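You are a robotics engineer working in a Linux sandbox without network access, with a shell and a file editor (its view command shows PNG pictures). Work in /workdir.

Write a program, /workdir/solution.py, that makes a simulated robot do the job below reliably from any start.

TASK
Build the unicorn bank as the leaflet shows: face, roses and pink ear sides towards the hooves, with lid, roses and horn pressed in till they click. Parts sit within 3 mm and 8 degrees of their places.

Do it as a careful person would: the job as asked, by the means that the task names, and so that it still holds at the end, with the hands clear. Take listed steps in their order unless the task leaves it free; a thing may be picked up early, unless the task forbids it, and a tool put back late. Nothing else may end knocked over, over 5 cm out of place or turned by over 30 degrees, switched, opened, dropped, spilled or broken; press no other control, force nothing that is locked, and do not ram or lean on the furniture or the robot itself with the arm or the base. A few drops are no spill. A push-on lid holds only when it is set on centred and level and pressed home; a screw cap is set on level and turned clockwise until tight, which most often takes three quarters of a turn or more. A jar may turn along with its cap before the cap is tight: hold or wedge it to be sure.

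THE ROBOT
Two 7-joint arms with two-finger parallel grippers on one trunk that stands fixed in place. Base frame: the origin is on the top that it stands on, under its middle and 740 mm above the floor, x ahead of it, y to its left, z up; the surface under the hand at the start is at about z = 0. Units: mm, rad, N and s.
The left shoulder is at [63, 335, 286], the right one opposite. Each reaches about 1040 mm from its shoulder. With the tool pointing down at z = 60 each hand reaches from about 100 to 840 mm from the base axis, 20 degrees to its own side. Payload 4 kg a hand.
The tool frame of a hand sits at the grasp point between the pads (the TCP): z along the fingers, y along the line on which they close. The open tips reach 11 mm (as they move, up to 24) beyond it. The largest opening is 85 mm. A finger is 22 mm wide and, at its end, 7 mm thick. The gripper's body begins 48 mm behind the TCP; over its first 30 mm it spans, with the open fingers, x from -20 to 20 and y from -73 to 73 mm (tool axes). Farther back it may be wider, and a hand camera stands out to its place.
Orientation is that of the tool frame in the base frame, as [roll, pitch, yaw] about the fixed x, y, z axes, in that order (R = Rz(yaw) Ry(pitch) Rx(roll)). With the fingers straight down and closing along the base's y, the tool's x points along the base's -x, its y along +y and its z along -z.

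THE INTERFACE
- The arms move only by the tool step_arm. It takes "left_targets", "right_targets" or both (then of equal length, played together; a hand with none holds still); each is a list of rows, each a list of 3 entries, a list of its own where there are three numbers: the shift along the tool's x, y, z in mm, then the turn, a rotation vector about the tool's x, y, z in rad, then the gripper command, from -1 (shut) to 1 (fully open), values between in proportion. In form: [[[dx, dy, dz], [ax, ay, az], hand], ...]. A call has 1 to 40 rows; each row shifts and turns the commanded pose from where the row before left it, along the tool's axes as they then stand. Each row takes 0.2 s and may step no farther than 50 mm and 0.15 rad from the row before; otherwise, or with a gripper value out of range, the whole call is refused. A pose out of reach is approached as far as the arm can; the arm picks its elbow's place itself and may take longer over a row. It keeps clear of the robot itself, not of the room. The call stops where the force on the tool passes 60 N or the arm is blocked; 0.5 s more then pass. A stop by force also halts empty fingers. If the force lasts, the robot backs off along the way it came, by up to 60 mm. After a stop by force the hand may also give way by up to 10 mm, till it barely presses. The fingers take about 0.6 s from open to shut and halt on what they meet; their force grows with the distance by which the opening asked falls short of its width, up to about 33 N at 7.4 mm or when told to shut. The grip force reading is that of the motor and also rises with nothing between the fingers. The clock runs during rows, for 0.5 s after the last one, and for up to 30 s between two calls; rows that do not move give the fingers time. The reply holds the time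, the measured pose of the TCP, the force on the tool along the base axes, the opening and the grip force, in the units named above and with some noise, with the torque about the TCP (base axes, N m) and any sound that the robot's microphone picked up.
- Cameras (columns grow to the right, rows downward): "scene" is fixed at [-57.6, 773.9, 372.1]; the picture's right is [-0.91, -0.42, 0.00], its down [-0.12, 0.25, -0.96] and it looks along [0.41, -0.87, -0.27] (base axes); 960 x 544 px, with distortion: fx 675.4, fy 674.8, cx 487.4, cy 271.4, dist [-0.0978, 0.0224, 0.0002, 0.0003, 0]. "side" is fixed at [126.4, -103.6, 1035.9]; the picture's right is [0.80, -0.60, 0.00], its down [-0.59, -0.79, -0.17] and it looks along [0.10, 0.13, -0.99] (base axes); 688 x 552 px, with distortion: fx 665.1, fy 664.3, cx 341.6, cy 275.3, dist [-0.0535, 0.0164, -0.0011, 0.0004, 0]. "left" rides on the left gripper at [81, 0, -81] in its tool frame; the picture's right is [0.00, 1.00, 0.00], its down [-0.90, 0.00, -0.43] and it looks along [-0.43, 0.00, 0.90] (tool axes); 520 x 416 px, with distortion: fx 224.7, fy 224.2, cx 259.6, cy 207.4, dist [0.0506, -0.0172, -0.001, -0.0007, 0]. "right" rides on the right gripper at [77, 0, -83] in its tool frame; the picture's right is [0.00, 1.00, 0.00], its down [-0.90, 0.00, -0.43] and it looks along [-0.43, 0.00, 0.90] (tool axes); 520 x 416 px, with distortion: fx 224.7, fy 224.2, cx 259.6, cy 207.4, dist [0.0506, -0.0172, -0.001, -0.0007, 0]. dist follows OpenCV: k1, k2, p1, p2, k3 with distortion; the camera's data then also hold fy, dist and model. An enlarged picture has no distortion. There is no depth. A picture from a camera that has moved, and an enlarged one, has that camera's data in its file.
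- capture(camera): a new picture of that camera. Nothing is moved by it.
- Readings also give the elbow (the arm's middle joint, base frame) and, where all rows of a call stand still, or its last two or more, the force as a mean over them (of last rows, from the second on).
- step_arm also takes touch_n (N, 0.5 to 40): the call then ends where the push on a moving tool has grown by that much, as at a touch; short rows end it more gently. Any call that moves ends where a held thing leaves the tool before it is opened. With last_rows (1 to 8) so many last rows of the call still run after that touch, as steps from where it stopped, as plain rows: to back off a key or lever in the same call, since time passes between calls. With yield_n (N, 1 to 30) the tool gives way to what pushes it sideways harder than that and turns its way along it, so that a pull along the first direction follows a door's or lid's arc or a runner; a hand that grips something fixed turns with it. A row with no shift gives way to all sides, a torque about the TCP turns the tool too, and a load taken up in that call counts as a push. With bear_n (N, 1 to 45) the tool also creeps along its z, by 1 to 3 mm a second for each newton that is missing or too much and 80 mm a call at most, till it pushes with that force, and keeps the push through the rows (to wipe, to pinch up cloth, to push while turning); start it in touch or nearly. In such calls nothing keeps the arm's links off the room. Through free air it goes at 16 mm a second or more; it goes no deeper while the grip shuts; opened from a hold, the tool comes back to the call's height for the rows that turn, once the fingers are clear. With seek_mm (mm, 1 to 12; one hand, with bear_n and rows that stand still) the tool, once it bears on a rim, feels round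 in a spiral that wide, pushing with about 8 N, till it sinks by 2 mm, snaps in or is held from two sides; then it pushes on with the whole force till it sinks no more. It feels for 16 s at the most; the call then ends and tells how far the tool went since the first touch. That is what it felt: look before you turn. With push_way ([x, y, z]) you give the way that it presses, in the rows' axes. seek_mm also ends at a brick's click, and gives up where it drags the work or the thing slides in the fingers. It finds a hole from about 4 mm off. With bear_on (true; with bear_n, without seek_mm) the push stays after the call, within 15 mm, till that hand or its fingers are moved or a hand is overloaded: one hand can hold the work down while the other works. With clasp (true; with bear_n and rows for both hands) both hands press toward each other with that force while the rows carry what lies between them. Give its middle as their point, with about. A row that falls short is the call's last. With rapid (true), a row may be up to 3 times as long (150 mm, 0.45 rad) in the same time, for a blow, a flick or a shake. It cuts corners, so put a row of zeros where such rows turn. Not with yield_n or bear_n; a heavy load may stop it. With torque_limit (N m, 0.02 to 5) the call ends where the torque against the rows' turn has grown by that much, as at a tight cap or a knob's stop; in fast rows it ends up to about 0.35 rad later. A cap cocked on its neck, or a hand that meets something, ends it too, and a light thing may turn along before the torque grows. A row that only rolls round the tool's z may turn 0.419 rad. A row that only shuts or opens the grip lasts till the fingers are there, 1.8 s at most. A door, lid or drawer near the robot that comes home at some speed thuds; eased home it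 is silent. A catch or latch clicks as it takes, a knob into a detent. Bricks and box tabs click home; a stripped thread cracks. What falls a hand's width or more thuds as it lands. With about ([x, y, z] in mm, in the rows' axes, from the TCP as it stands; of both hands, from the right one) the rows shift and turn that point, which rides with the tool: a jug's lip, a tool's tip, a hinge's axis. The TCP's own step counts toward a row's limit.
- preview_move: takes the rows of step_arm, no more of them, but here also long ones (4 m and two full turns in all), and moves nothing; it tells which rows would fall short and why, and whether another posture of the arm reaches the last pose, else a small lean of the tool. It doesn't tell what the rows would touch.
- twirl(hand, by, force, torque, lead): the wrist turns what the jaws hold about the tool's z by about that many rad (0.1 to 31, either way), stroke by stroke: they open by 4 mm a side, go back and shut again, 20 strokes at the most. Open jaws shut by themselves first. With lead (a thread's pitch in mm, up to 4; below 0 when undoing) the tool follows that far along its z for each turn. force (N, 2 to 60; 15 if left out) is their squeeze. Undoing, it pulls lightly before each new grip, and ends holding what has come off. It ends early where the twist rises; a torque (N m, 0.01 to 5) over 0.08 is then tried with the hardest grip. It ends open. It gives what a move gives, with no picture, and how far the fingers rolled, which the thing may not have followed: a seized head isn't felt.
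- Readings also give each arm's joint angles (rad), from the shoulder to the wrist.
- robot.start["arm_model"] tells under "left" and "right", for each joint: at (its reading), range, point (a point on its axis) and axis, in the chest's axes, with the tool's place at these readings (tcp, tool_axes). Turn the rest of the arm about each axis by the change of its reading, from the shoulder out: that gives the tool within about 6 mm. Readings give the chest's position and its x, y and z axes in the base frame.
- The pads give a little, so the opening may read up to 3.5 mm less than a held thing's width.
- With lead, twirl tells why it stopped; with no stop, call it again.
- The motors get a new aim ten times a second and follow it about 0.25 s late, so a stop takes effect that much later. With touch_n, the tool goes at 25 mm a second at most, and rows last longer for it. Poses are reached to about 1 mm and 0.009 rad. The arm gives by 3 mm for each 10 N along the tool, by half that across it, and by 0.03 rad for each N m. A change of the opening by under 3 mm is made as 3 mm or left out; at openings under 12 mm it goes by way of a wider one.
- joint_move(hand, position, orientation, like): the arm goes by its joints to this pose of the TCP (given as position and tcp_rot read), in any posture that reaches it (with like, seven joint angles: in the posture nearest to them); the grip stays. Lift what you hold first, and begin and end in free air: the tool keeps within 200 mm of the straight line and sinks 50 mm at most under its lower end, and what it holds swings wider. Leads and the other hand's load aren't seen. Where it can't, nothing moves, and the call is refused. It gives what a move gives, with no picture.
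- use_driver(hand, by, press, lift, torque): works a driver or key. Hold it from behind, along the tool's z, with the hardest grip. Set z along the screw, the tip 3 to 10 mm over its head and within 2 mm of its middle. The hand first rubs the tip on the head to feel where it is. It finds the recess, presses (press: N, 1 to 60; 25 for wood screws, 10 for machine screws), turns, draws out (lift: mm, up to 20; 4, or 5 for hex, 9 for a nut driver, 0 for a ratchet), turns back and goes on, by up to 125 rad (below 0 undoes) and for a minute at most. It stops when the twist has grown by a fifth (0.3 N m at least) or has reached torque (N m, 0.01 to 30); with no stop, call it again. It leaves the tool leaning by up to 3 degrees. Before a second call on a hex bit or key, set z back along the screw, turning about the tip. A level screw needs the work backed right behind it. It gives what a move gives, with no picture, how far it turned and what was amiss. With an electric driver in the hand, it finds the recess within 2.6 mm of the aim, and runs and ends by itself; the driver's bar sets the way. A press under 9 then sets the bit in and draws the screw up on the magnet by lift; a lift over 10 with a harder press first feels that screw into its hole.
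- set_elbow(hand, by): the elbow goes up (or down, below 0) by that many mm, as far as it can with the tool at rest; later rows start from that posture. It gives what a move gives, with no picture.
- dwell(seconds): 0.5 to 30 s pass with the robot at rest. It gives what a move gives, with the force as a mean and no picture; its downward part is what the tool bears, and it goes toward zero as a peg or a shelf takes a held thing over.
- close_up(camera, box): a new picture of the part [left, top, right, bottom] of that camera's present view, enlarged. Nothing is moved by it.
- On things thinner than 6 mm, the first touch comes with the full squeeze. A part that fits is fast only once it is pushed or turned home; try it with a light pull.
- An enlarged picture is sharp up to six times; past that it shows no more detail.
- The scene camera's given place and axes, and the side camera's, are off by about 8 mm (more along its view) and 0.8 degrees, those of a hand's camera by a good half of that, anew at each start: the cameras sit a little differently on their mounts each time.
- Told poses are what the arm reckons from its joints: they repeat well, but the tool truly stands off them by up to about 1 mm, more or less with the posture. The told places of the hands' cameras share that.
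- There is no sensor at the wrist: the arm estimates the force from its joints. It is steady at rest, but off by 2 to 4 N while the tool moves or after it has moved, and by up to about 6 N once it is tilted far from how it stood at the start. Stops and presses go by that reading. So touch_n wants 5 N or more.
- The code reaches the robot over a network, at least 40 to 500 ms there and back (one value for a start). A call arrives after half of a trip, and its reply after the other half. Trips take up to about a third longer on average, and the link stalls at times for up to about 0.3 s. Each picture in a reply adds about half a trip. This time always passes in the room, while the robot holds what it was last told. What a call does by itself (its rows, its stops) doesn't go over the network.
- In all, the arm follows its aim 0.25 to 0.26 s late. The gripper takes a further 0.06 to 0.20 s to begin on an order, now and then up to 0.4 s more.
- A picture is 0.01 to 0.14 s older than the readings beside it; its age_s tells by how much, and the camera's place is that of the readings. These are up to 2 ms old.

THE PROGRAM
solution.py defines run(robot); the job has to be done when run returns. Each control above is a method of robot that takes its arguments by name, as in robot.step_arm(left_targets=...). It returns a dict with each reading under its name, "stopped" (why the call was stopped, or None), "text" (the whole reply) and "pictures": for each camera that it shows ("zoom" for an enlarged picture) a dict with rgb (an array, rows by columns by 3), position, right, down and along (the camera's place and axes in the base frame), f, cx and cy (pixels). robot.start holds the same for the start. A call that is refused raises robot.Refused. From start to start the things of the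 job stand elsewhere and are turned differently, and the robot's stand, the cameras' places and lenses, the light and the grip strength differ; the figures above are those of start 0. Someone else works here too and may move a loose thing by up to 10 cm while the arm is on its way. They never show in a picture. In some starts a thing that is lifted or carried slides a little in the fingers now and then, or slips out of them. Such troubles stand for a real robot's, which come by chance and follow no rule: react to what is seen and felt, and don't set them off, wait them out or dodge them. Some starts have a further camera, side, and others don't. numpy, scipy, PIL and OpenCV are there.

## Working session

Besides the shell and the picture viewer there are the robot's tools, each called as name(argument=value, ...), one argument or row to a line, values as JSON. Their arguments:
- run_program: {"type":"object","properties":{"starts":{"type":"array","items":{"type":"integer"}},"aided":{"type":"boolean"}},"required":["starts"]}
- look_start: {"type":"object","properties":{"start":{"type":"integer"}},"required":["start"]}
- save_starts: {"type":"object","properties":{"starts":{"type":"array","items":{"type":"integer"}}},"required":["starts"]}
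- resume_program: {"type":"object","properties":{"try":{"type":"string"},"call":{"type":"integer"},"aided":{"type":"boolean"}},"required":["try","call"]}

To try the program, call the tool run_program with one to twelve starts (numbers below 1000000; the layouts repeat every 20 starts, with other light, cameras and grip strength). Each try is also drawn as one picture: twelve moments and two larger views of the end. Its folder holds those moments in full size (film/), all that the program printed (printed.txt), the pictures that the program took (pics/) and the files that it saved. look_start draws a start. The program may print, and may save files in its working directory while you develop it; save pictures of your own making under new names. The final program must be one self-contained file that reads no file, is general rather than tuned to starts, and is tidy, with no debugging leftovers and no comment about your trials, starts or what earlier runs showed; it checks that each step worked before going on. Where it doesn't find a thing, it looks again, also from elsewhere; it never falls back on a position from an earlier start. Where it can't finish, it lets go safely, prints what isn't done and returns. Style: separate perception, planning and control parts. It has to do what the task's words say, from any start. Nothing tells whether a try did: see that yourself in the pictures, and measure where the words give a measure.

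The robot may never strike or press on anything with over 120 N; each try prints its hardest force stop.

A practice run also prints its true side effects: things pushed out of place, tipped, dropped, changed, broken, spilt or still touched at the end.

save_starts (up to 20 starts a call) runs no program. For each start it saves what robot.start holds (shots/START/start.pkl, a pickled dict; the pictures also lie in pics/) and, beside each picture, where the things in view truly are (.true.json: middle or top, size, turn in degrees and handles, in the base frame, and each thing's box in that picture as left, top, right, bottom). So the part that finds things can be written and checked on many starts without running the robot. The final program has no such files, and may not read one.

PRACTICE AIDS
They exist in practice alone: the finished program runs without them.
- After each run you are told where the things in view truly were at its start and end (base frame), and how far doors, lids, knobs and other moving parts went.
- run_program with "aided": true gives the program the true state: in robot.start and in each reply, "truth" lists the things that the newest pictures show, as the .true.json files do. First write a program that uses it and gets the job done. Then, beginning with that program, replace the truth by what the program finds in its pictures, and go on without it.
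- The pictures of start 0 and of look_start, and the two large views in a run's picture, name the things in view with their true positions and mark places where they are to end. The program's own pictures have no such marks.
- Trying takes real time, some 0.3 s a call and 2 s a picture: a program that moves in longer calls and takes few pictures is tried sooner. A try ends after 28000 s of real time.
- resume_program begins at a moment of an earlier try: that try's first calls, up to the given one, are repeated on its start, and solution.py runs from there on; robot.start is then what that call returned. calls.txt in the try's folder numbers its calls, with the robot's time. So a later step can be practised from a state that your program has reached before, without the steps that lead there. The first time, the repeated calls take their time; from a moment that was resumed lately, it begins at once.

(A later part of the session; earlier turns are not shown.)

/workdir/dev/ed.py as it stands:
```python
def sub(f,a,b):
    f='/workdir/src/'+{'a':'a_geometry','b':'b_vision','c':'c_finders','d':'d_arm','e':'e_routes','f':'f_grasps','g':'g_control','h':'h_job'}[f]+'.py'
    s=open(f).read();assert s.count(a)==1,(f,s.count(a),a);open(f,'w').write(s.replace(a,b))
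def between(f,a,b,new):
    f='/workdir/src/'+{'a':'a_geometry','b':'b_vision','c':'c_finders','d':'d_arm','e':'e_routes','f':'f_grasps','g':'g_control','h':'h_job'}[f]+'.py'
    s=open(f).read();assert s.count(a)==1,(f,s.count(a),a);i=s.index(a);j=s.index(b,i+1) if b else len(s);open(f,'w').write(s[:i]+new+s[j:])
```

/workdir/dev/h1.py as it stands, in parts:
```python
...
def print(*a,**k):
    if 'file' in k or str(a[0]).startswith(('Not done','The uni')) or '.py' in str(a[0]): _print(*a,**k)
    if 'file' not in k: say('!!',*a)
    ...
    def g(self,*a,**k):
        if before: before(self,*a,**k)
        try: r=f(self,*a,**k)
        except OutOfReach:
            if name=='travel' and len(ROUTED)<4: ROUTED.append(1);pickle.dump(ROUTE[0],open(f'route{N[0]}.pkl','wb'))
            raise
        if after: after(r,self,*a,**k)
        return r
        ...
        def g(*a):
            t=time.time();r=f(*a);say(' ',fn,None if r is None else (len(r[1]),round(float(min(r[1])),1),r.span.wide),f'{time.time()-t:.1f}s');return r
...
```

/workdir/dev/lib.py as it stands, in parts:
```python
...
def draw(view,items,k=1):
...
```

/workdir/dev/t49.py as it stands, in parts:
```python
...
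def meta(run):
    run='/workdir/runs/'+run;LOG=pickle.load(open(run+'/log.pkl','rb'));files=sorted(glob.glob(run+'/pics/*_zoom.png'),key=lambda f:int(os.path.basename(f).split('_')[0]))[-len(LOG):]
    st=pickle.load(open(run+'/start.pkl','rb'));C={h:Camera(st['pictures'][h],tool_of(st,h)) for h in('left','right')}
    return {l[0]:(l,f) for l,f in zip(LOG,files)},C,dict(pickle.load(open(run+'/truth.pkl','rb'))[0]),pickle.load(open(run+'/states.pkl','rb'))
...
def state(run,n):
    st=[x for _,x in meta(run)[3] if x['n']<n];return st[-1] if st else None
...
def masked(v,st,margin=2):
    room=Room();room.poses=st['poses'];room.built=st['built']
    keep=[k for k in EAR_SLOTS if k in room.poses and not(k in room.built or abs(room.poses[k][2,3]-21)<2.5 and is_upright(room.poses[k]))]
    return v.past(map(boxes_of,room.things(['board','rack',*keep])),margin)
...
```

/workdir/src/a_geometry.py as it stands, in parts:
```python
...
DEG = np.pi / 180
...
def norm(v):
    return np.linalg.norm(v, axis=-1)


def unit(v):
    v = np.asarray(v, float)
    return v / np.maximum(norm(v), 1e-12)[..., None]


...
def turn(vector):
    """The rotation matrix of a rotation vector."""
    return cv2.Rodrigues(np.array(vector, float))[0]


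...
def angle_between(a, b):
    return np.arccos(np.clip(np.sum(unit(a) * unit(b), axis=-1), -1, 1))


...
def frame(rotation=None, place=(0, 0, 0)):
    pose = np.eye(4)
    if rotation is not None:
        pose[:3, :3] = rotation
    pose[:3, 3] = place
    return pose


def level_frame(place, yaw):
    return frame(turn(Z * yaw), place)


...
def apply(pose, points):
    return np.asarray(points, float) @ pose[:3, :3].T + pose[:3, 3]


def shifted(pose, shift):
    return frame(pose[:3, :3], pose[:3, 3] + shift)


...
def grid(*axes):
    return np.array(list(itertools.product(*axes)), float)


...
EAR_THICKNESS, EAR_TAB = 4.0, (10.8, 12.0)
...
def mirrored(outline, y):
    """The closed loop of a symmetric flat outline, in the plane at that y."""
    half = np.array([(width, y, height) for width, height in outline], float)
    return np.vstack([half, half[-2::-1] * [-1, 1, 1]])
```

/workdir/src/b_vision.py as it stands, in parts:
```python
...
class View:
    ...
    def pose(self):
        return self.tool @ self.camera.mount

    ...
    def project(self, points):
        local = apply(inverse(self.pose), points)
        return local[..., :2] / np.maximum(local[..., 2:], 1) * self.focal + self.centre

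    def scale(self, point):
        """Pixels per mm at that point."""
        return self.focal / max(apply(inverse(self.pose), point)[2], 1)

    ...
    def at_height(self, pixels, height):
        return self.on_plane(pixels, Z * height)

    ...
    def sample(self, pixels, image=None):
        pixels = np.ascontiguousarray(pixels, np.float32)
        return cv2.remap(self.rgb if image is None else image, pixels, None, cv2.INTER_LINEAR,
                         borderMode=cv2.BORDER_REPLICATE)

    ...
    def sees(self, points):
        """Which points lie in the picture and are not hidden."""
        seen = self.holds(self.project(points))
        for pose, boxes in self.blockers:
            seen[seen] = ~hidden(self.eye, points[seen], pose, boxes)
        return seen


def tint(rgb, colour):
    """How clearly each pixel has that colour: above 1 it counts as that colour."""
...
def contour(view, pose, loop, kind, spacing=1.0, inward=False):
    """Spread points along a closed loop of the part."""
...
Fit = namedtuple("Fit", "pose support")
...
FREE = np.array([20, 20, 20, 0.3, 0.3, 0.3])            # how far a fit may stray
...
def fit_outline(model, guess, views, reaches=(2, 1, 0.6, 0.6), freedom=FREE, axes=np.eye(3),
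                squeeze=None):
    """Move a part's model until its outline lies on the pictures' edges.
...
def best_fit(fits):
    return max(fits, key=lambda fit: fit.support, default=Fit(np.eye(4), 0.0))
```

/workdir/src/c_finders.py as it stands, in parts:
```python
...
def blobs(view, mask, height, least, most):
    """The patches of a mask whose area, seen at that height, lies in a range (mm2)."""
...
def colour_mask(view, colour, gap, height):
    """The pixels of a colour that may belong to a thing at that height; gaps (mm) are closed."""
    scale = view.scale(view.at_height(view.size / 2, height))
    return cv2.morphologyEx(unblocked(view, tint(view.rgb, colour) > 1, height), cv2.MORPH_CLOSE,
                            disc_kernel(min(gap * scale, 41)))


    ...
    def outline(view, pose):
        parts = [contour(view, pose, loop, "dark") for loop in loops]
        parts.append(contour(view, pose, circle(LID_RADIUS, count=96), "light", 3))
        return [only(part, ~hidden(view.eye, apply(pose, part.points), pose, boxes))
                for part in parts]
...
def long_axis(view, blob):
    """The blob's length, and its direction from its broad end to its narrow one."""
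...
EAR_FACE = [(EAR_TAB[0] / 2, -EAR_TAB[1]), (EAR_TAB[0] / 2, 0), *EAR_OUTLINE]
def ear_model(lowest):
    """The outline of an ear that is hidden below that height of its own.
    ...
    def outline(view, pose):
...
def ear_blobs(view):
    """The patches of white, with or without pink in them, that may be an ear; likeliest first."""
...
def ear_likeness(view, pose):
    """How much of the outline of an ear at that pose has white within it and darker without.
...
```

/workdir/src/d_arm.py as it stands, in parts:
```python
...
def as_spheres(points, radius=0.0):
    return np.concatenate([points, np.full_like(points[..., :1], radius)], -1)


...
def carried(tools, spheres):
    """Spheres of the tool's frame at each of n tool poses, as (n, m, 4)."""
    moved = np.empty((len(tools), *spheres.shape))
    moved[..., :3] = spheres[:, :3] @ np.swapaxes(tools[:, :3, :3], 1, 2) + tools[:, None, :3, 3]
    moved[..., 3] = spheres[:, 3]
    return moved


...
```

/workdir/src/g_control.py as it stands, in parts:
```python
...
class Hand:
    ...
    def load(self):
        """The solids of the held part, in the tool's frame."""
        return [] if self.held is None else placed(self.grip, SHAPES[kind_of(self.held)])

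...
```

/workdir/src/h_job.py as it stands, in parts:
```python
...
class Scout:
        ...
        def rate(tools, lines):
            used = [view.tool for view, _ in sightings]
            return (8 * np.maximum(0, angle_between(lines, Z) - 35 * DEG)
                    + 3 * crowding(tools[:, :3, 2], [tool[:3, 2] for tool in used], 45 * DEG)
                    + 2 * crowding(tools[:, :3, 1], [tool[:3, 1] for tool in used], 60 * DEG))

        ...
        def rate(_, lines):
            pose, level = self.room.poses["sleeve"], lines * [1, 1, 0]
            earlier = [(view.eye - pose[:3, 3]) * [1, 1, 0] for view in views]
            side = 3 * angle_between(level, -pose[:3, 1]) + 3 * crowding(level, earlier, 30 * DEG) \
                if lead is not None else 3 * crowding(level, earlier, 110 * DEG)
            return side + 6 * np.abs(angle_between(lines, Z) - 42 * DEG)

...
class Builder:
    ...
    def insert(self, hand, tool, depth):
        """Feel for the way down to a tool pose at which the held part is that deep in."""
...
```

```bash
cd /workdir/dev; python3 route2.py ../runs/036_start51/route582.pkl; cat route.py t48.py t54.py
```

```text
../runs/036_start51/route582.pkl 12 arm ok 12 hand ok 12 both 12 start clear [28.07] [147.095  10.811  81.213]
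 tool [250. 560. 400.] [ 0.  0. -1.] gap 40.0 0.7 [([0.0, 0.0, -100.0], 0), ([0.0, 0.0, -100.0], 1), ([0.0, 0.0, 38.0], 0), ([0.0, 0.0, 38.0], 1), ([0.0, 0.0, 82.0], 0), ([0.0, 0.0, 82.0], 1), ([-80.0, 0.0, 102.0], 0), ([-80.0, 0.0, 102.0], 1), ([-85.0, -3.0, 498.0], 0), ([-85.0, -3.0, 498.0], 1), ([0.0, -665.0, 750.0], 0), ([0.0, -665.0, 750.0], 1), ([780.0, 0.0, 750.0], 0), ([780.0, 0.0, 750.0], 1), ([625.0, 0.0, 642.0], 0), ([625.0, 0.0, 642.0], 1), ([730.0, 0.0, 600.0], 0), ([730.0, 0.0, 600.0], 1), ([348.0, 29.0, 2.0], 0), ([348.0, 29.0, 2.0], 1), ([348.0, 29.0, 45.0], 0), ([348.0, 29.0, 45.0], 1), ([291.0, 54.0, 6.0], 0), ([291.0, 54.0, 6.0], 1), ([291.0, 4.0, 6.0], 0), ([291.0, 4.0, 6.0], 1), ([325.0, -155.0, 4.0], 0), ([325.0, -155.0, 4.0], 1), ([275.0, -140.0, 10.0], 0), ([275.0, -140.0, 10.0], 1), ([365.0, -216.0, 10.0], 0), ([365.0, -216.0, 10.0], 1), ([365.0, -156.0, 10.0], 0), ([365.0, -156.0, 10.0], 1), ([365.0, -101.0, 10.0], 0), ([365.0, -101.0, 10.0], 1), ([292.0, 250.0, 4.0], 0), ([292.0, 250.0, 4.0], 1), ([616.0, 36.0, 50.0], 0), ([616.0, 36.0, 50.0], 1), ([570.0, 43.0, 124.0], 0), ([570.0, 43.0, 124.0], 1), ([348.0, 29.0, 46.0], 0), ([348.0, 29.0, 46.0], 1), ([349.0, 29.0, 88.0], 0), ([349.0, 29.0, 88.0], 1), ([370.0, 29.0, 107.0], 0), ([370.0, 29.0, 107.0], 1), ([365.0, -156.0, 15.0], 0), ([365.0, -156.0, 15.0], 1), ([365.0, -156.0, 34.0], 0), ([365.0, -156.0, 34.0], 1), ([365.0, -156.0, 55.0], 0), ([365.0, -156.0, 55.0], 1), ([326.0, 55.0, 89.0], 0), ([326.0, 55.0, 89.0], 1), ([326.0, 55.0, 97.0], 0), ([326.0, 55.0, 97.0], 1), ([326.0, 55.0, 105.0], 0), ([326.0, 55.0, 105.0], 1), ([315.0, 29.0, 89.0], 0), ([315.0, 29.0, 89.0], 1), ([315.0, 29.0, 97.0], 0), ([315.0, 29.0, 97.0], 1), ([315.0, 29.0, 105.0], 0), ([315.0, 29.0, 105.0], 1), ([326.0, 4.0,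 89.0], 0), ([326.0, 4.0, 89.0], 1), ([326.0, 4.0, 97.0], 0), ([326.0, 4.0, 97.0], 1), ([326.0, 4.0, 105.0], 0), ([326.0, 4.0, 105.0], 1), ([434.0, -238.0, 14.0], 0), ([434.0, -238.0, 14.0], 1), ([420.0, -243.0, 14.0], 0), ([420.0, -243.0, 14.0], 1), ([406.0, -249.0, 14.0], 0), ([406.0, -249.0, 14.0], 1), ([394.0, -254.0, 14.0], 0), ([394.0, -254.0, 14.0], 1), ([380.0, -259.0, 14.0], 0), ([380.0, -259.0, 14.0], 1), ([60.0, -330.0, 170.0], 0), ([60.0, -330.0, 170.0], 1), ([23.0, -360.0, 491.0], 0), ([23.0, -360.0, 491.0], 1), ([144.0, -413.0, 703.0], 0), ([144.0, -413.0, 703.0], 1), ([299.0, -440.0, 610.0], 0), ([299.0, -440.0, 610.0], 1), ([300.0, -440.0, 510.0], 0), ([300.0, -440.0, 510.0], 1), ([300.0, -440.0, 405.0], 0), ([300.0, -440.0, 405.0], 1)]
   [-2.608 -1.054  2.459  1.609  0.098  1.361  2.416] [-0.876 -0.038  0.008  1.599  0.     1.581 -2.257] [ 28. -13. -32. -31. -48.  15.  40.  40.  40.  40.  40.  40.] 21
 tool [250. 560. 400.] [ 0.  0. -1.] gap 40.0 0.7 [([0.0, 0.0, -100.0], 0), ([0.0, 0.0, -100.0], 1), ([0.0, 0.0, 38.0], 0), ([0.0, 0.0, 38.0], 1), ([0.0, 0.0, 82.0], 0), ([0.0, 0.0, 82.0], 1), ([-80.0, 0.0, 102.0], 0), ([-80.0, 0.0, 102.0], 1), ([-85.0, -3.0, 498.0], 0), ([-85.0, -3.0, 498.0], 1), ([0.0, -665.0, 750.0], 0), ([0.0, -665.0, 750.0], 1), ([780.0, 0.0, 750.0], 0), ([780.0, 0.0, 750.0], 1), ([625.0, 0.0, 642.0], 0), ([625.0, 0.0, 642.0], 1), ([730.0, 0.0, 600.0], 0), ([730.0, 0.0, 600.0], 1), ([348.0, 29.0, 2.0], 0), ([348.0, 29.0, 2.0], 1), ([348.0, 29.0, 45.0], 0), ([348.0, 29.0, 45.0], 1), ([291.0, 54.0, 6.0], 0), ([291.0, 54.0, 6.0], 1), ([291.0, 4.0, 6.0], 0), ([291.0, 4.0, 6.0], 1), ([325.0, -155.0, 4.0], 0), ([325.0, -155.0, 4.0], 1), ([275.0, -140.0, 10.0], 0), ([275.0, -140.0, 10.0], 1), ([365.0, -216.0, 10.0], 0), ([365.0, -216.0, 10.0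], 1), ([365.0, -156.0, 10.0], 0), ([365.0, -156.0, 10.0], 1), ([365.0, -101.0, 10.0], 0), ([365.0, -101.0, 10.0], 1), ([292.0, 250.0, 4.0], 0), ([292.0, 250.0, 4.0], 1), ([616.0, 36.0, 50.0], 0), ([616.0, 36.0, 50.0], 1), ([570.0, 43.0, 124.0], 0), ([570.0, 43.0, 124.0], 1), ([348.0, 29.0, 46.0], 0), ([348.0, 29.0, 46.0], 1), ([349.0, 29.0, 88.0], 0), ([349.0, 29.0, 88.0], 1), ([370.0, 29.0, 107.0], 0), ([370.0, 29.0, 107.0], 1), ([365.0, -156.0, 15.0], 0), ([365.0, -156.0, 15.0], 1), ([365.0, -156.0, 34.0], 0), ([365.0, -156.0, 34.0], 1), ([365.0, -156.0, 55.0], 0), ([365.0, -156.0, 55.0], 1), ([326.0, 55.0, 89.0], 0), ([326.0, 55.0, 89.0], 1), ([326.0, 55.0, 97.0], 0), ([326.0, 55.0, 97.0], 1), ([326.0, 55.0, 105.0], 0), ([326.0, 55.0, 105.0], 1), ([315.0, 29.0, 89.0], 0), ([315.0, 29.0, 89.0], 1), ([315.0, 29.0, 97.0], 0), ([315.0, 29.0, 97.0], 1), ([315.0, 29.0, 105.0], 0), ([315.0, 29.0, 105.0], 1), ([326.0, 4.0, 89.0], 0), ([326.0, 4.0, 89.0], 1), ([326.0, 4.0, 97.0], 0), ([326.0, 4.0, 97.0], 1), ([326.0, 4.0, 105.0], 0), ([326.0, 4.0, 105.0], 1), ([434.0, -238.0, 14.0], 0), ([434.0, -238.0, 14.0], 1), ([420.0, -243.0, 14.0], 0), ([420.0, -243.0, 14.0], 1), ([406.0, -249.0, 14.0], 0), ([406.0, -249.0, 14.0], 1), ([394.0, -254.0, 14.0], 0), ([394.0, -254.0, 14.0], 1), ([380.0, -259.0, 14.0], 0), ([380.0, -259.0, 14.0], 1), ([60.0, -330.0, 170.0], 0), ([60.0, -330.0, 170.0], 1), ([23.0, -360.0, 491.0], 0), ([23.0, -360.0, 491.0], 1), ([144.0, -413.0, 703.0], 0), ([144.0, -413.0, 703.0], 1), ([299.0, -440.0, 610.0], 0), ([299.0, -440.0, 610.0], 1), ([300.0, -440.0, 510.0], 0), ([300.0, -440.0, 510.0], 1), ([300.0, -440.0, 405.0], 0), ([300.0, -440.0, 405.0], 1)]
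   [-2.608 -1.054  2.459  1.609  0.098  1.361  2.416] [ 0.922  0.185  2.092  1.625 -0.16   1.609 -2.494] [ 28. -32. -48. -31. -15.  40.  40.  40.  40.  40.  40.  40.] 21
from lib import *
ad,sol,sph,(start,tools,costs,opening,lift),near=pickle.load(open(sys.argv[1],'rb'))
arm=Arm.__new__(Arm);arm.__dict__=ad;sol=[Solid(*s) for s in sol];near=[Solid(*s) for s in near]
r=Router(arm,sol,opening,[]);r.spheres=sph
P,W=posture_costs(arm,tools,sol,lift);H=hand_costs(tools,opening,near+column_of(arm),lift)
i=(W.min(1)+H+costs).argmin();print('start',start,r.clearance(start[None]),'\n',tools[i],W[i].min(),H[i])
for h in (0,lift):
    p,e,s=arm.postures(raised(tools[i:i+1],h));k=np.argsort(-s[0])[:3];print(p[0,k],s[0,k],e[0,k])
    for so in sol:
        g=gaps(limb_spheres(arm,e[0,k],(raised(tools[i],h)[:3,3]-310*tools[i,:3,2])),[so]).min(-1)
        if g.min()<5: print('  limb',so.pose[:3,3],so.half,g)
for so in near:
    g=min(gaps(carried(tools[i:i+1],sp),[so]).min() for sp in (HAND_BODY,finger_points(opening)))
    if g<3: print('  hand',so.pose[:3,3],so.half,so.radius,g)
goal=arm.exact(P[i,W[i].argmin()],raised(tools[i],lift));print(goal,r.clearance(np.linspace(start,goal,12)),r.route(start,goal))
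D=r.detours(start,goal);print(len(D),[(r.passable(start,d),r.passable(d,goal)) for d in D])
q=np.linspace(start,goal,12);T,e,w=arm.place(q);print(T[:,:3,3].round().T,w.round().T)
for so in sol:
    g=min(gaps(carried(T,sph),[so]).min(),gaps(limb_spheres(arm,e,w),[so]).min())
    if g<3: print('  hit',so.pose[:3,3],so.half,so.radius,g)
from t43 import *
RS=[RESTS['ear'][0],RESTS['ear'][1],frame(turn(Y*99*DEG),(-14,0,14.5)),frame(turn(Y*-99*DEG),(14,0,14.5))]
for s in (17,):
    arms,room=setup(s,('sleeve','lid','blue','pink','yellow'));P=room.poses;arm=arms['right'];print(pp(P['rack']),pp(P['cup']))
    for name in EAR_SLOTS:
      if name=='right ear': P['left ear']=room.seat('left ear');room.built.append('left ear')
      for k in (0,1,2,3):
        out=[]
        for yaw in (0,1.5,3,4.5):
            P[name]=level_frame((330,-430,-.5),yaw)@RS[k];t=time.time()
            b=building_grasps(arm,room,room.solids([name]),name)
            if b is None:
                g=shifting_grasps(arm,room,room.solids([name]),name);out.append('shift '+(rest(arm,room,name,g) if g else 'NONE'))
            else: out.append(f'{b.span.wide} {b.costs.min():.1f} {np.degrees(angle_between(b.poses[b.costs.argmin()][:3,2],-Z)):.0f}')
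        print(s,name,k,out)
from t43 import *
from t49 import state
for run,name,n in(('035_start44','left ear',199),('035_start43','left ear',164),('035_start43','right ear',290),('035_start42','right ear',349)):
    S=pickle.load(open(f'/workdir/runs/{run}/states.pkl','rb'));d=pickle.load(open(f'/workdir/runs/{run}/start.pkl','rb'));chest=frame(np.transpose(d['chest axes']),d['chest position'])
    st=[x for l,x in S if x['n']>=n-1][0];room=Room();room.poses=st['poses'];room.built=st['built'];print(run,name,st['n'],pp(room.poses[name]))
    for h in('left','right'):
        arm=Arm(d['arm_model'][h],chest);t=time.time();b=building_grasps(arm,room,room.solids([name]),name);g=shifting_grasps(arm,room,room.solids([name]),name)
        print('  ',h,info(b),info(g),g and g.poses[g.costs.argmin()][:3,1].round(2),round(time.time()-t,1),g and rest(arm,room,name,g))
```

```bash
cd /workdir; cp -r src dev/src_v036; python3 - <<'E'
import sys; sys.path.insert(0,'dev')
from ed import *
between('c','def find_standing_ear','def ear_blobs','''def pink_agrees(view, pose):
    """Whether an ear at that pose is pink just if its pink side clearly faces the camera."""
    points = apply(pose, grid((-2, 2), (-EAR_THICKNESS / 2,), (12, 16, 20)))
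    pink = np.mean(tint(view.sample(view.project(points)[None]), "pink") > 0.8) > 0.5
    facing = unit(apply(inverse(pose), view.eye))[1]
    return facing < 0 if pink else facing > -0.2


def find_standing_ear(view, guess, freedom=FREE):
    """Look for an ear near a guess at which its pink side shows."""
    middle = apply(guess, (0, -EAR_THICKNESS / 2, 16.5))
    mask = colour_mask(view, "pink", 1, middle[2])
    rays = [view.rays(blob.pixel) for blob in blobs(view, mask, middle[2], 60, 600)]
    normal = guess[:3, 1]
    shifts = [view.eye + ray * ((middle - view.eye) @ normal) / (ray @ normal) - middle
              for ray in rays]
    fits = [fit_outline(ear_model(1), shifted(guess, shift), [view], (2.5, 1.5, 1, 0.6), freedom,
                        guess[:3, :3]) for shift in shifts + [np.zeros(3)] if norm(shift) < 12]
    return best_fit(fit for fit in fits if pink_agrees(view, fit.pose))


''')
between('c','def ear_likeness','# ---- parts in the fingers','''def ear_likeness(view, pose):
    """How much of the outline of an ear at that pose has white within it and darker without."""
    parts = [part for part in ear_model(-np.inf)(view, pose) if part.kind != "pink"]
    points = apply(pose, np.vstack([part.points for part in parts]))
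    across = 1.3 * view.scale(pose[:3, 3]) * np.vstack([part.normals for part in parts])
    within, without = view.sample(view.project(points) + [-across, across])
    return np.mean(view.sees(points) & (tint(within, "wood") < 1.3)
                   & (within.min(1) > 1.12 * without.min(1)))


def best_ear(views, guesses, rate):
    """Fit an ear from many guesses, and the better ones more finely.

    Each fit counts for rate(fit), and for much less where it is pink on the wrong side.
    """
    fits = [Fit(guess, 0.0) for guess in guesses]
    for reaches, kept in (((4, 3, 2), 6), ((2.5, 1.8, 1.2, 0.8, 0.6), 1)):
        fits = [fit_outline(ear_model(-np.inf), fit.pose, views, reaches,
                            np.array([5, 5, 5, 0.15, 0.15, 0.15])) for fit in fits]
        fits = [Fit(fit.pose, rate(fit) * 0.4 ** sum(not pink_agrees(view, fit.pose)
                                                     for view in views)) for fit in fits]
        fits = sorted(fits, key=lambda fit: -fit.support)[:kept]
    return best_fit(fits)


def find_fallen_ear(view):
    """Look from above for an ear that lies on a face, stands on an edge or its tab, or leans."""
    guesses = []
    for blob in ear_blobs(view)[:4]:
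        way = long_axis(view, blob)[1]
        for pitch, roll in grid((-90, 90, 0), range(0, 360, 45)) * DEG:
            middle = level_frame(view.at_height(blob.pixel, 12 if pitch else 26),
                                 np.arctan2(way[1], way[0]))
            guesses.append(middle @ frame(turn(Y * pitch)) @ level_frame(-14 * Z, roll))
    return best_ear([view], guesses, lambda fit: np.sqrt(fit.support) * ear_likeness(view, fit.pose))


def refit_fallen_ear(views, guess):
    """Settle what a first view leaves open, given a second one.

    That is how far off the ear is and how it leans or, if it was seen edge on, which way round
    it stands.
    """
    middle = guess @ frame(place=14 * Z)
    way = unit(views[0].eye - middle[:3, 3])
    if abs(way @ guess[:3, 1]) > 0.4:
        changes = grid((0, -12, 12), (0,), (0,), (0, -3, 3, -7, 7))
    else:
        changes = grid((0,), range(0, 360, 30), (0, 180), (0, -8, 8, 16))
    guesses = [shifted(middle, way * depth) @ frame(turn(DEG * np.array([lean, spin, 0])))
               @ level_frame(-14 * Z, flip * DEG) for lean, spin, flip, depth in changes]
    return best_ear(views, guesses, lambda fit: fit.support)


''')
E
cd dev; cat > t56.py <<'E'
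from t49 import *
D=pickle.load(open('ears.pkl','rb'))
P={}
for d in D:
    if d[2]>=500 and len(d[3])==1: P.setdefault((d[0],tuple(np.round(np.array(d[3][0]['centre'])/4))),[]).append(d)
def rise(d): 
    l=meta(d[0])[0][d[1]][0];e=(l[4]@l[2])[:3,3]-d[3][0]['centre'];return unit(e),norm(e)
for k,l in P.items():
    t=l[0][3][0];c=np.array(t['centre'],float)
    if c[2]<4 and sys.argv[1]=='v' or c[2]>=4 and sys.argv[1]=='f': continue
    R=[rise(d) for d in l]
    pairs=[(i,j) for i in range(len(l)) for j in range(len(l)) if R[i][0][2]>.85 and R[j][1]<230 and angle_between(R[i][0],R[j][0])>.55]
    if not pairs: continue
    out=[];rng=np.random.default_rng(0)
    for q in rng.permutation(len(pairs))[:3 if c[2]>11 else 1]:
        i,j=pairs[q];va,vb=masked(view(*l[i][:2]),state(*l[i][:2])),view(*l[j][:2]);f=find_fallen_ear(va)
        if f.support<.5: out.append(f'{l[i][1]} miss {f.support:.2f}');continue
        t0=time.time();g=refit_fallen_ear([va,vb],f.pose)
        out.append(f"{l[i][1]},{l[j][1]} {g.support:.2f} e{norm(apply(g.pose,13.75*Z)-c):.1f} dt{np.degrees(angle_between(g.pose[:3,2],Z))-t['tilt']:+.0f} n{np.degrees(np.arctan2(g.pose[1,1],g.pose[0,1])):.0f} {time.time()-t0:.0f}s")
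    print(k[0][:3]+k[0][-2:],t['centre'][2],t['tilt'],t['yaw'],' | '.join(out),flush=True)
E
time python3 t56.py v
```

```text
03442 28.0 94 87.0 840,387 0.66 e0.7 dt+0 n-1 2s | 461,387 0.65 e3.0 dt+0 n179 1s | 628,387 0.72 e0.6 dt+1 n-1 1s
03442 12.0 99 93.0 520,516 0.50 e12.2 dt+49 n-176 1s | 427,516 0.51 e20.2 dt-8 n-178 2s | 513,516 0.41 e23.4 dt+7 n-176 2s
03444 15.0 73 -5.0 564,566 0.72 e0.4 dt-0 n81 0s
03541 26.0 16 -89.0 169,615 0.59 e1.6 dt+1 n2 2s | 222,615 0.63 e1.6 dt+1 n2 2s | 653 miss 0.42
03541 11.0 90 -89.0 366,381 0.69 e2.3 dt-0 n86 0s
03541 8.0 78 51.0 423,441 0.51 e1.9 dt+0 n175 0s
03542 26.0 0 -99.0 537 miss 0.28 | 406 miss 0.40 | 537 miss 0.28
03542 16.0 102 -89.0 346,329 0.73 e0.5 dt-1 n-178 0s | 351,348 0.68 e0.7 dt-1 n-177 0s | 346,348 0.71 e0.5 dt-0 n-175 0s
03543 16.0 102 -97.0 372,326 0.76 e0.5 dt-0 n-176 0s | 306,309 0.75 e0.9 dt+0 n172 0s | 312,386 0.77 e0.5 dt+0 n-179 0s
03543 18.0 106 -98.0 400,421 0.58 e0.9 dt-1 n169 0s | 405,419 0.73 e0.9 dt+1 n178 0s | 405,402 0.75 e0.5 dt+0 n173 0s
03544 31.0 59 -94.0 259 miss 0.32 | 264,261 0.78 e3.5 dt+52 n-4 2s
03641 12.0 99 88.0 781,569 0.46 e2.2 dt-82 n-1 2s | 1057,605 0.47 e1.4 dt-1 n-1 2s | 649,569 0.50 e5.7 dt+1 n-3 2s
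03642 26.0 0 -99.0 426,435 0.77 e1.3 dt+1 n-9 5s | 431 miss 0.49 | 426,410 0.65 e0.9 dt+1 n-9 4s
03642 31.0 63 -90.0 665,651 0.42 e22.8 dt+2 n0 2s | 657,545 0.40 e10.9 dt-54 n-169 3s | 700,769 0.67 e2.0 dt-1 n-1 3s
03643 26.0 0 -96.0 745 miss 0.22 | 420,552 0.58 e2.6 dt+3 n-9 3s | 636,753 0.71 e55.7 dt+1 n-8 3s
03644 11.0 90 -103.0 471,484 0.69 e0.7 dt+1 n124 0s
03644 11.0 90 -107.0 517,519 0.71 e1.3 dt+0 n-118 0s
03646 11.0 90 -86.0 298,300 0.68 e0.8 dt-0 n-79 1s
03646 7.0 92 -82.0 518,520 0.60 e1.0 dt-0 n-86 0s
03650 11.0 90 -95.0 354,356 0.79 e0.9 dt-0 n73 0s
03650 7.0 94 -80.0 487,483 0.61 e0.6 dt+1 n-91 1s
03651 16.0 102 -90.0 416,418 0.63 e1.7 dt-0 n170 0s | 404,418 0.54 e4.9 dt+0 n-110 1s | 404,422 0.71 e1.7 dt+1 n-178 0s
03653 11.0 90 -86.0 413,416 0.72 e1.1 dt-0 n53 0s
03653 11.0 90 -95.0 442,436 0.73 e0.7 dt+2 n-162 0s
03653 16.0 102 -91.0 543,545 0.65 e0.7 dt-0 n-170 0s | 532,545 0.57 e5.0 dt-1 n-166 0s | 532,548 0.62 e2.2 dt+3 n-178 0s
real	1m47.189s
user	1m47.122s
sys	0m0.441s
```

```bash
cd /workdir/dev; cat > t57.py <<'E'
from t49 import *
ims=[]
for run,a,b in eval(sys.argv[1]):
    run=f'{run[:3]}_start{run[3:]}';va,vb=masked(view(run,a),state(run,a)),view(run,b or a);f=find_fallen_ear(va);g=refit_fallen_ear([va,vb],f.pose) if b else f
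    for v,F,n in ((va,f,a),(vb,g,b))[:2 if b else 1]:
        im=draw(v,[(ear_model(-np.inf),F.pose)]);cv2.putText(im,f"{n} {F.support:.2f}",(5,20),0,.6,(0,0,255),2);ims.append(im)
while len(ims)%4: ims.append(ims[0]*0)
cv2.imwrite('v.png',cv2.resize(np.vstack([np.hstack(ims[i:i+4]) for i in range(0,len(ims),4)]),None,fx=.8,fy=.8,interpolation=cv2.INTER_AREA))
E
python3 t57.py "[('03442',520,516),('03544',264,261),('03641',781,569),('03642',665,651),('03642',657,545),('03643',636,753),('03542',537,0),('03542',406,0),('03544',259,0),('03643',745,0)]"
```

```text
(no output)
```

View /workdir/dev/v.png

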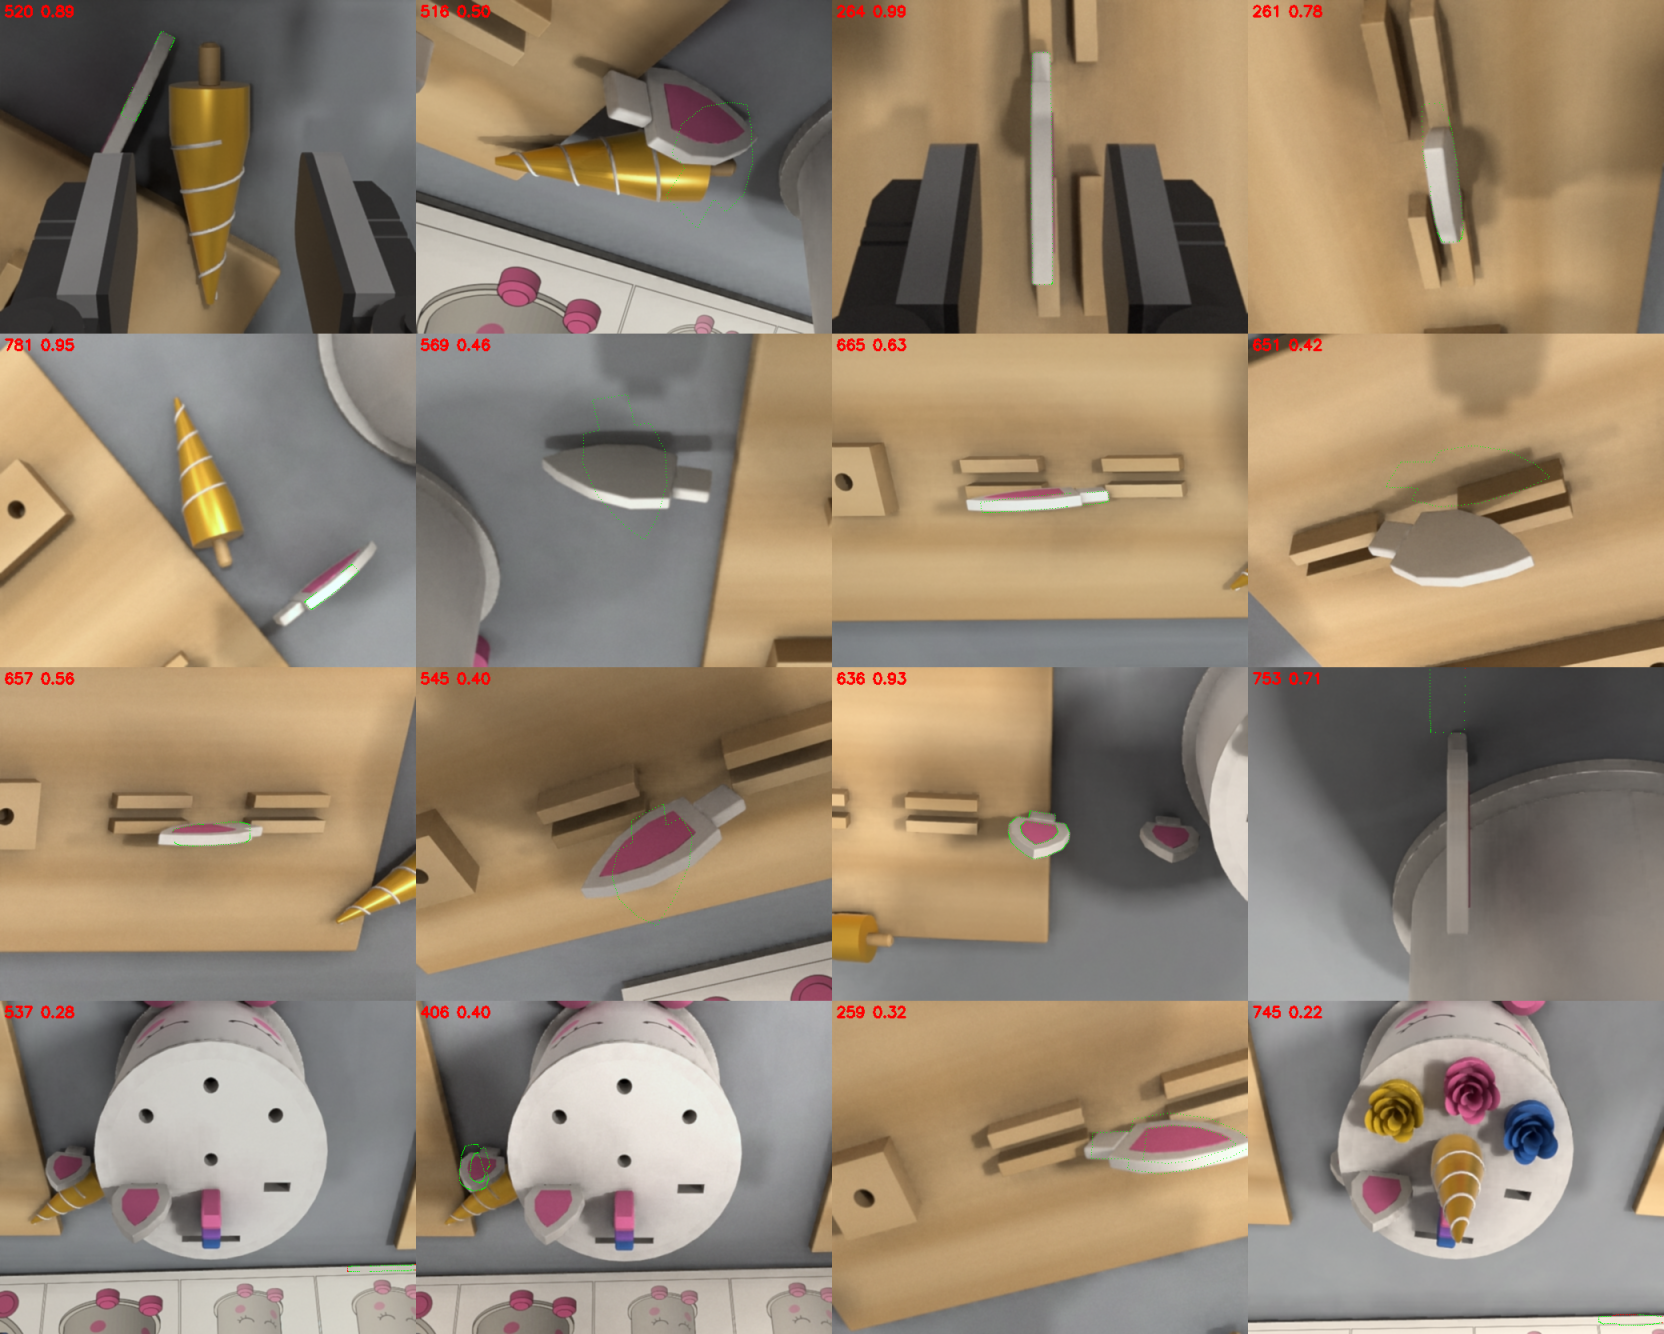

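```bash
cd /workdir; python3 - <<'E'
import sys; sys.path.insert(0,'dev')
from ed import *
between('c','def refit_fallen_ear','# ---- parts in the fingers','''def ear_contrasts(view, poses):
    """For each of many poses, how much the picture changes across an ear's outline."""
    face = contour(view, poses[0], mirrored(EAR_FACE, 0), "any", 3).points
    pixels = view.project(carried(poses, as_spheres(face))[..., :3])
    along = unit(np.roll(pixels, -1, 1) - np.roll(pixels, 1, 1))
    across = 2.5 * view.scale(poses[0, :3, 3]) * along[..., ::-1] * [1, -1]
    return np.tanh(norm(view.sample(pixels + across) - view.sample(pixels - across)) / 40).mean(1)


def refit_fallen_ear(views, guess):
    """Settle what a first view leaves open, given a second one.

    That is how far off the ear is and how it leans or, if it was seen edge on, which way round
    it stands.
    """
    middle, foot = guess @ frame(place=14 * Z), frame(place=-14 * Z)
    way = unit(views[0].eye - middle[:3, 3])
    if abs(way @ guess[:3, 1]) > 0.4:
        guesses = [shifted(middle, way * depth) @ frame(turn(X * lean * DEG)) @ foot
                   for lean, depth in grid((0, -12, 12), (0, -3, 3, -7, 7))]
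    else:
        shifts = grid(range(-9, 36, 3), range(-9, 10, 3)) @ [way, np.cross(way, guess[:3, 1])]
        poses = np.array([[shifted(middle, shift) for shift in shifts] @ frame(turn(Y * spin)) @ foot
                          for spin in np.arange(0, 360, 12) * DEG])
        contrasts = np.array([ear_contrasts(views[1], some) for some in poses])
        guesses = [poses[spin, contrasts[spin].argmax()] @ level_frame((0, 0, 0), flip)
                   for spin in contrasts.max(1).argsort()[-12:] for flip in (0, np.pi)]
    return best_ear(views, guesses, lambda fit: fit.support)


''')
E
cd dev; cat > t58.py <<'E'
from t49 import *
D=pickle.load(open('ears.pkl','rb'))
P={}
for d in D:
    if d[2]>=500 and len(d[3])==1 and len(d[4])==1: P.setdefault((d[0],tuple(np.round(np.array(d[3][0]['centre'])/4))),[]).append(d)
def rise(d): 
    l=meta(d[0])[0][d[1]][0];e=(l[4]@l[2])[:3,3]-d[3][0]['centre'];return unit(e),norm(e),l[5]
for k,l in P.items():
    t=l[0][3][0];c=np.array(t['centre'],float)
    if (k[0][:3]+k[0][-2:],c[2]) not in (('03442',28),('03442',12),('03541',26),('03542',26),('03544',31),('03641',12),('03642',26),('03642',31),('03643',26)): continue
    R=[rise(d) for d in l]
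    pairs=[(i,j) for i in range(len(l)) for j in range(len(l)) if R[i][0][2]>.9 and R[j][1]<230 and abs(R[j][0][0])>.4]
    out=[];rng=np.random.default_rng(0);F={}
    for q in rng.permutation(len(pairs))[:9]:
        i,j=pairs[q];va,vb=masked(view(*l[i][:2]),state(*l[i][:2])),view(*l[j][:2]);f=F[i]=F.get(i) or find_fallen_ear(va)
        if f.support<.5: out.append(f'{l[i][1]} miss {f.support:.2f}');continue
        t0=time.time();g=refit_fallen_ear([va,vb],f.pose)
        out.append(f"{l[i][1]},{l[j][1]} {g.support:.2f} e{norm(apply(g.pose,13.75*Z)-c):.1f} dt{np.degrees(angle_between(g.pose[:3,2],Z))-t['tilt']:+.0f} n{np.degrees(np.arctan2(g.pose[1,1],g.pose[0,1])):.0f}")
    print(k[0][:3]+k[0][-2:],t['centre'][2],t['tilt'],t['yaw'],' | '.join(out),flush=True)
E
time python3 t58.py
```

```text
03442 28.0 94 87.0 840,387 0.58 e10.1 dt-21 n179 | 461,387 0.60 e12.1 dt-21 n178 | 628,387 0.71 e0.6 dt+1 n-1
03442 12.0 99 93.0 520,516 0.69 e2.1 dt+1 n3 | 427,516 0.48 e7.9 dt+25 n178 | 513,516 0.39 e17.1 dt+7 n-175
03541 26.0 16 -89.0 
03542 26.0 0 -99.0 
03544 31.0 59 -94.0 264,259 0.80 e0.4 dt-1 n175
03641 12.0 99 88.0 649,679 0.63 e1.1 dt+0 n-3 | 638,569 0.50 e1.6 dt-0 n-1 | 602,605 0.48 e1.4 dt-1 n-1 | 956,641 0.63 e1.2 dt+1 n-3 | 566,605 0.49 e1.4 dt-1 n-1 | 980,679 0.50 e1.2 dt+8 n0 | 956,569 0.66 e1.1 dt+1 n-3 | 1003,679 0.53 e5.9 dt+2 n-3 | 1034,641 0.64 e1.4 dt+1 n-4
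03642 26.0 0 -99.0 426,410 0.65 e0.8 dt+1 n-9 | 431 miss 0.49 | 426,433 0.60 e2.3 dt+1 n-11 | 438,410 0.57 e1.5 dt+2 n-9 | 431 miss 0.49 | 408,410 0.63 e1.0 dt+1 n-10 | 408,433 0.56 e0.3 dt+1 n-9 | 438,433 0.53 e0.5 dt+2 n-9
03642 31.0 63 -90.0 609 miss 0.43 | 775 miss 0.48 | 781,604 0.65 e0.7 dt-0 n-0 | 888,769 0.72 e2.4 dt-1 n-1 | 631,907 0.62 e1.3 dt-1 n-1 | 617,769 0.68 e3.5 dt-2 n-0 | 841 miss 0.32 | 817,769 0.73 e2.9 dt-1 n-1 | 543,545 0.67 e0.9 dt-1 n-1
03643 26.0 0 -96.0 636,596 0.22 e65.6 dt+128 n-16 | 636,426 0.30 e70.9 dt+152 n-16 | 636,552 0.22 e65.2 dt+111 n-9 | 636,747 0.23 e67.0 dt+127 n-16
real	0m45.744s
user	0m45.790s
sys	0m0.179s
```

```bash
cd /workdir/dev; python3 t57.py "[('03442',840,387),('03442',427,516),('03641',1003,679),('03642',617,769),('03642',609,0),('03642',775,0),('03642',841,0),('03642',431,0)]"
```

```text
(no output)
```

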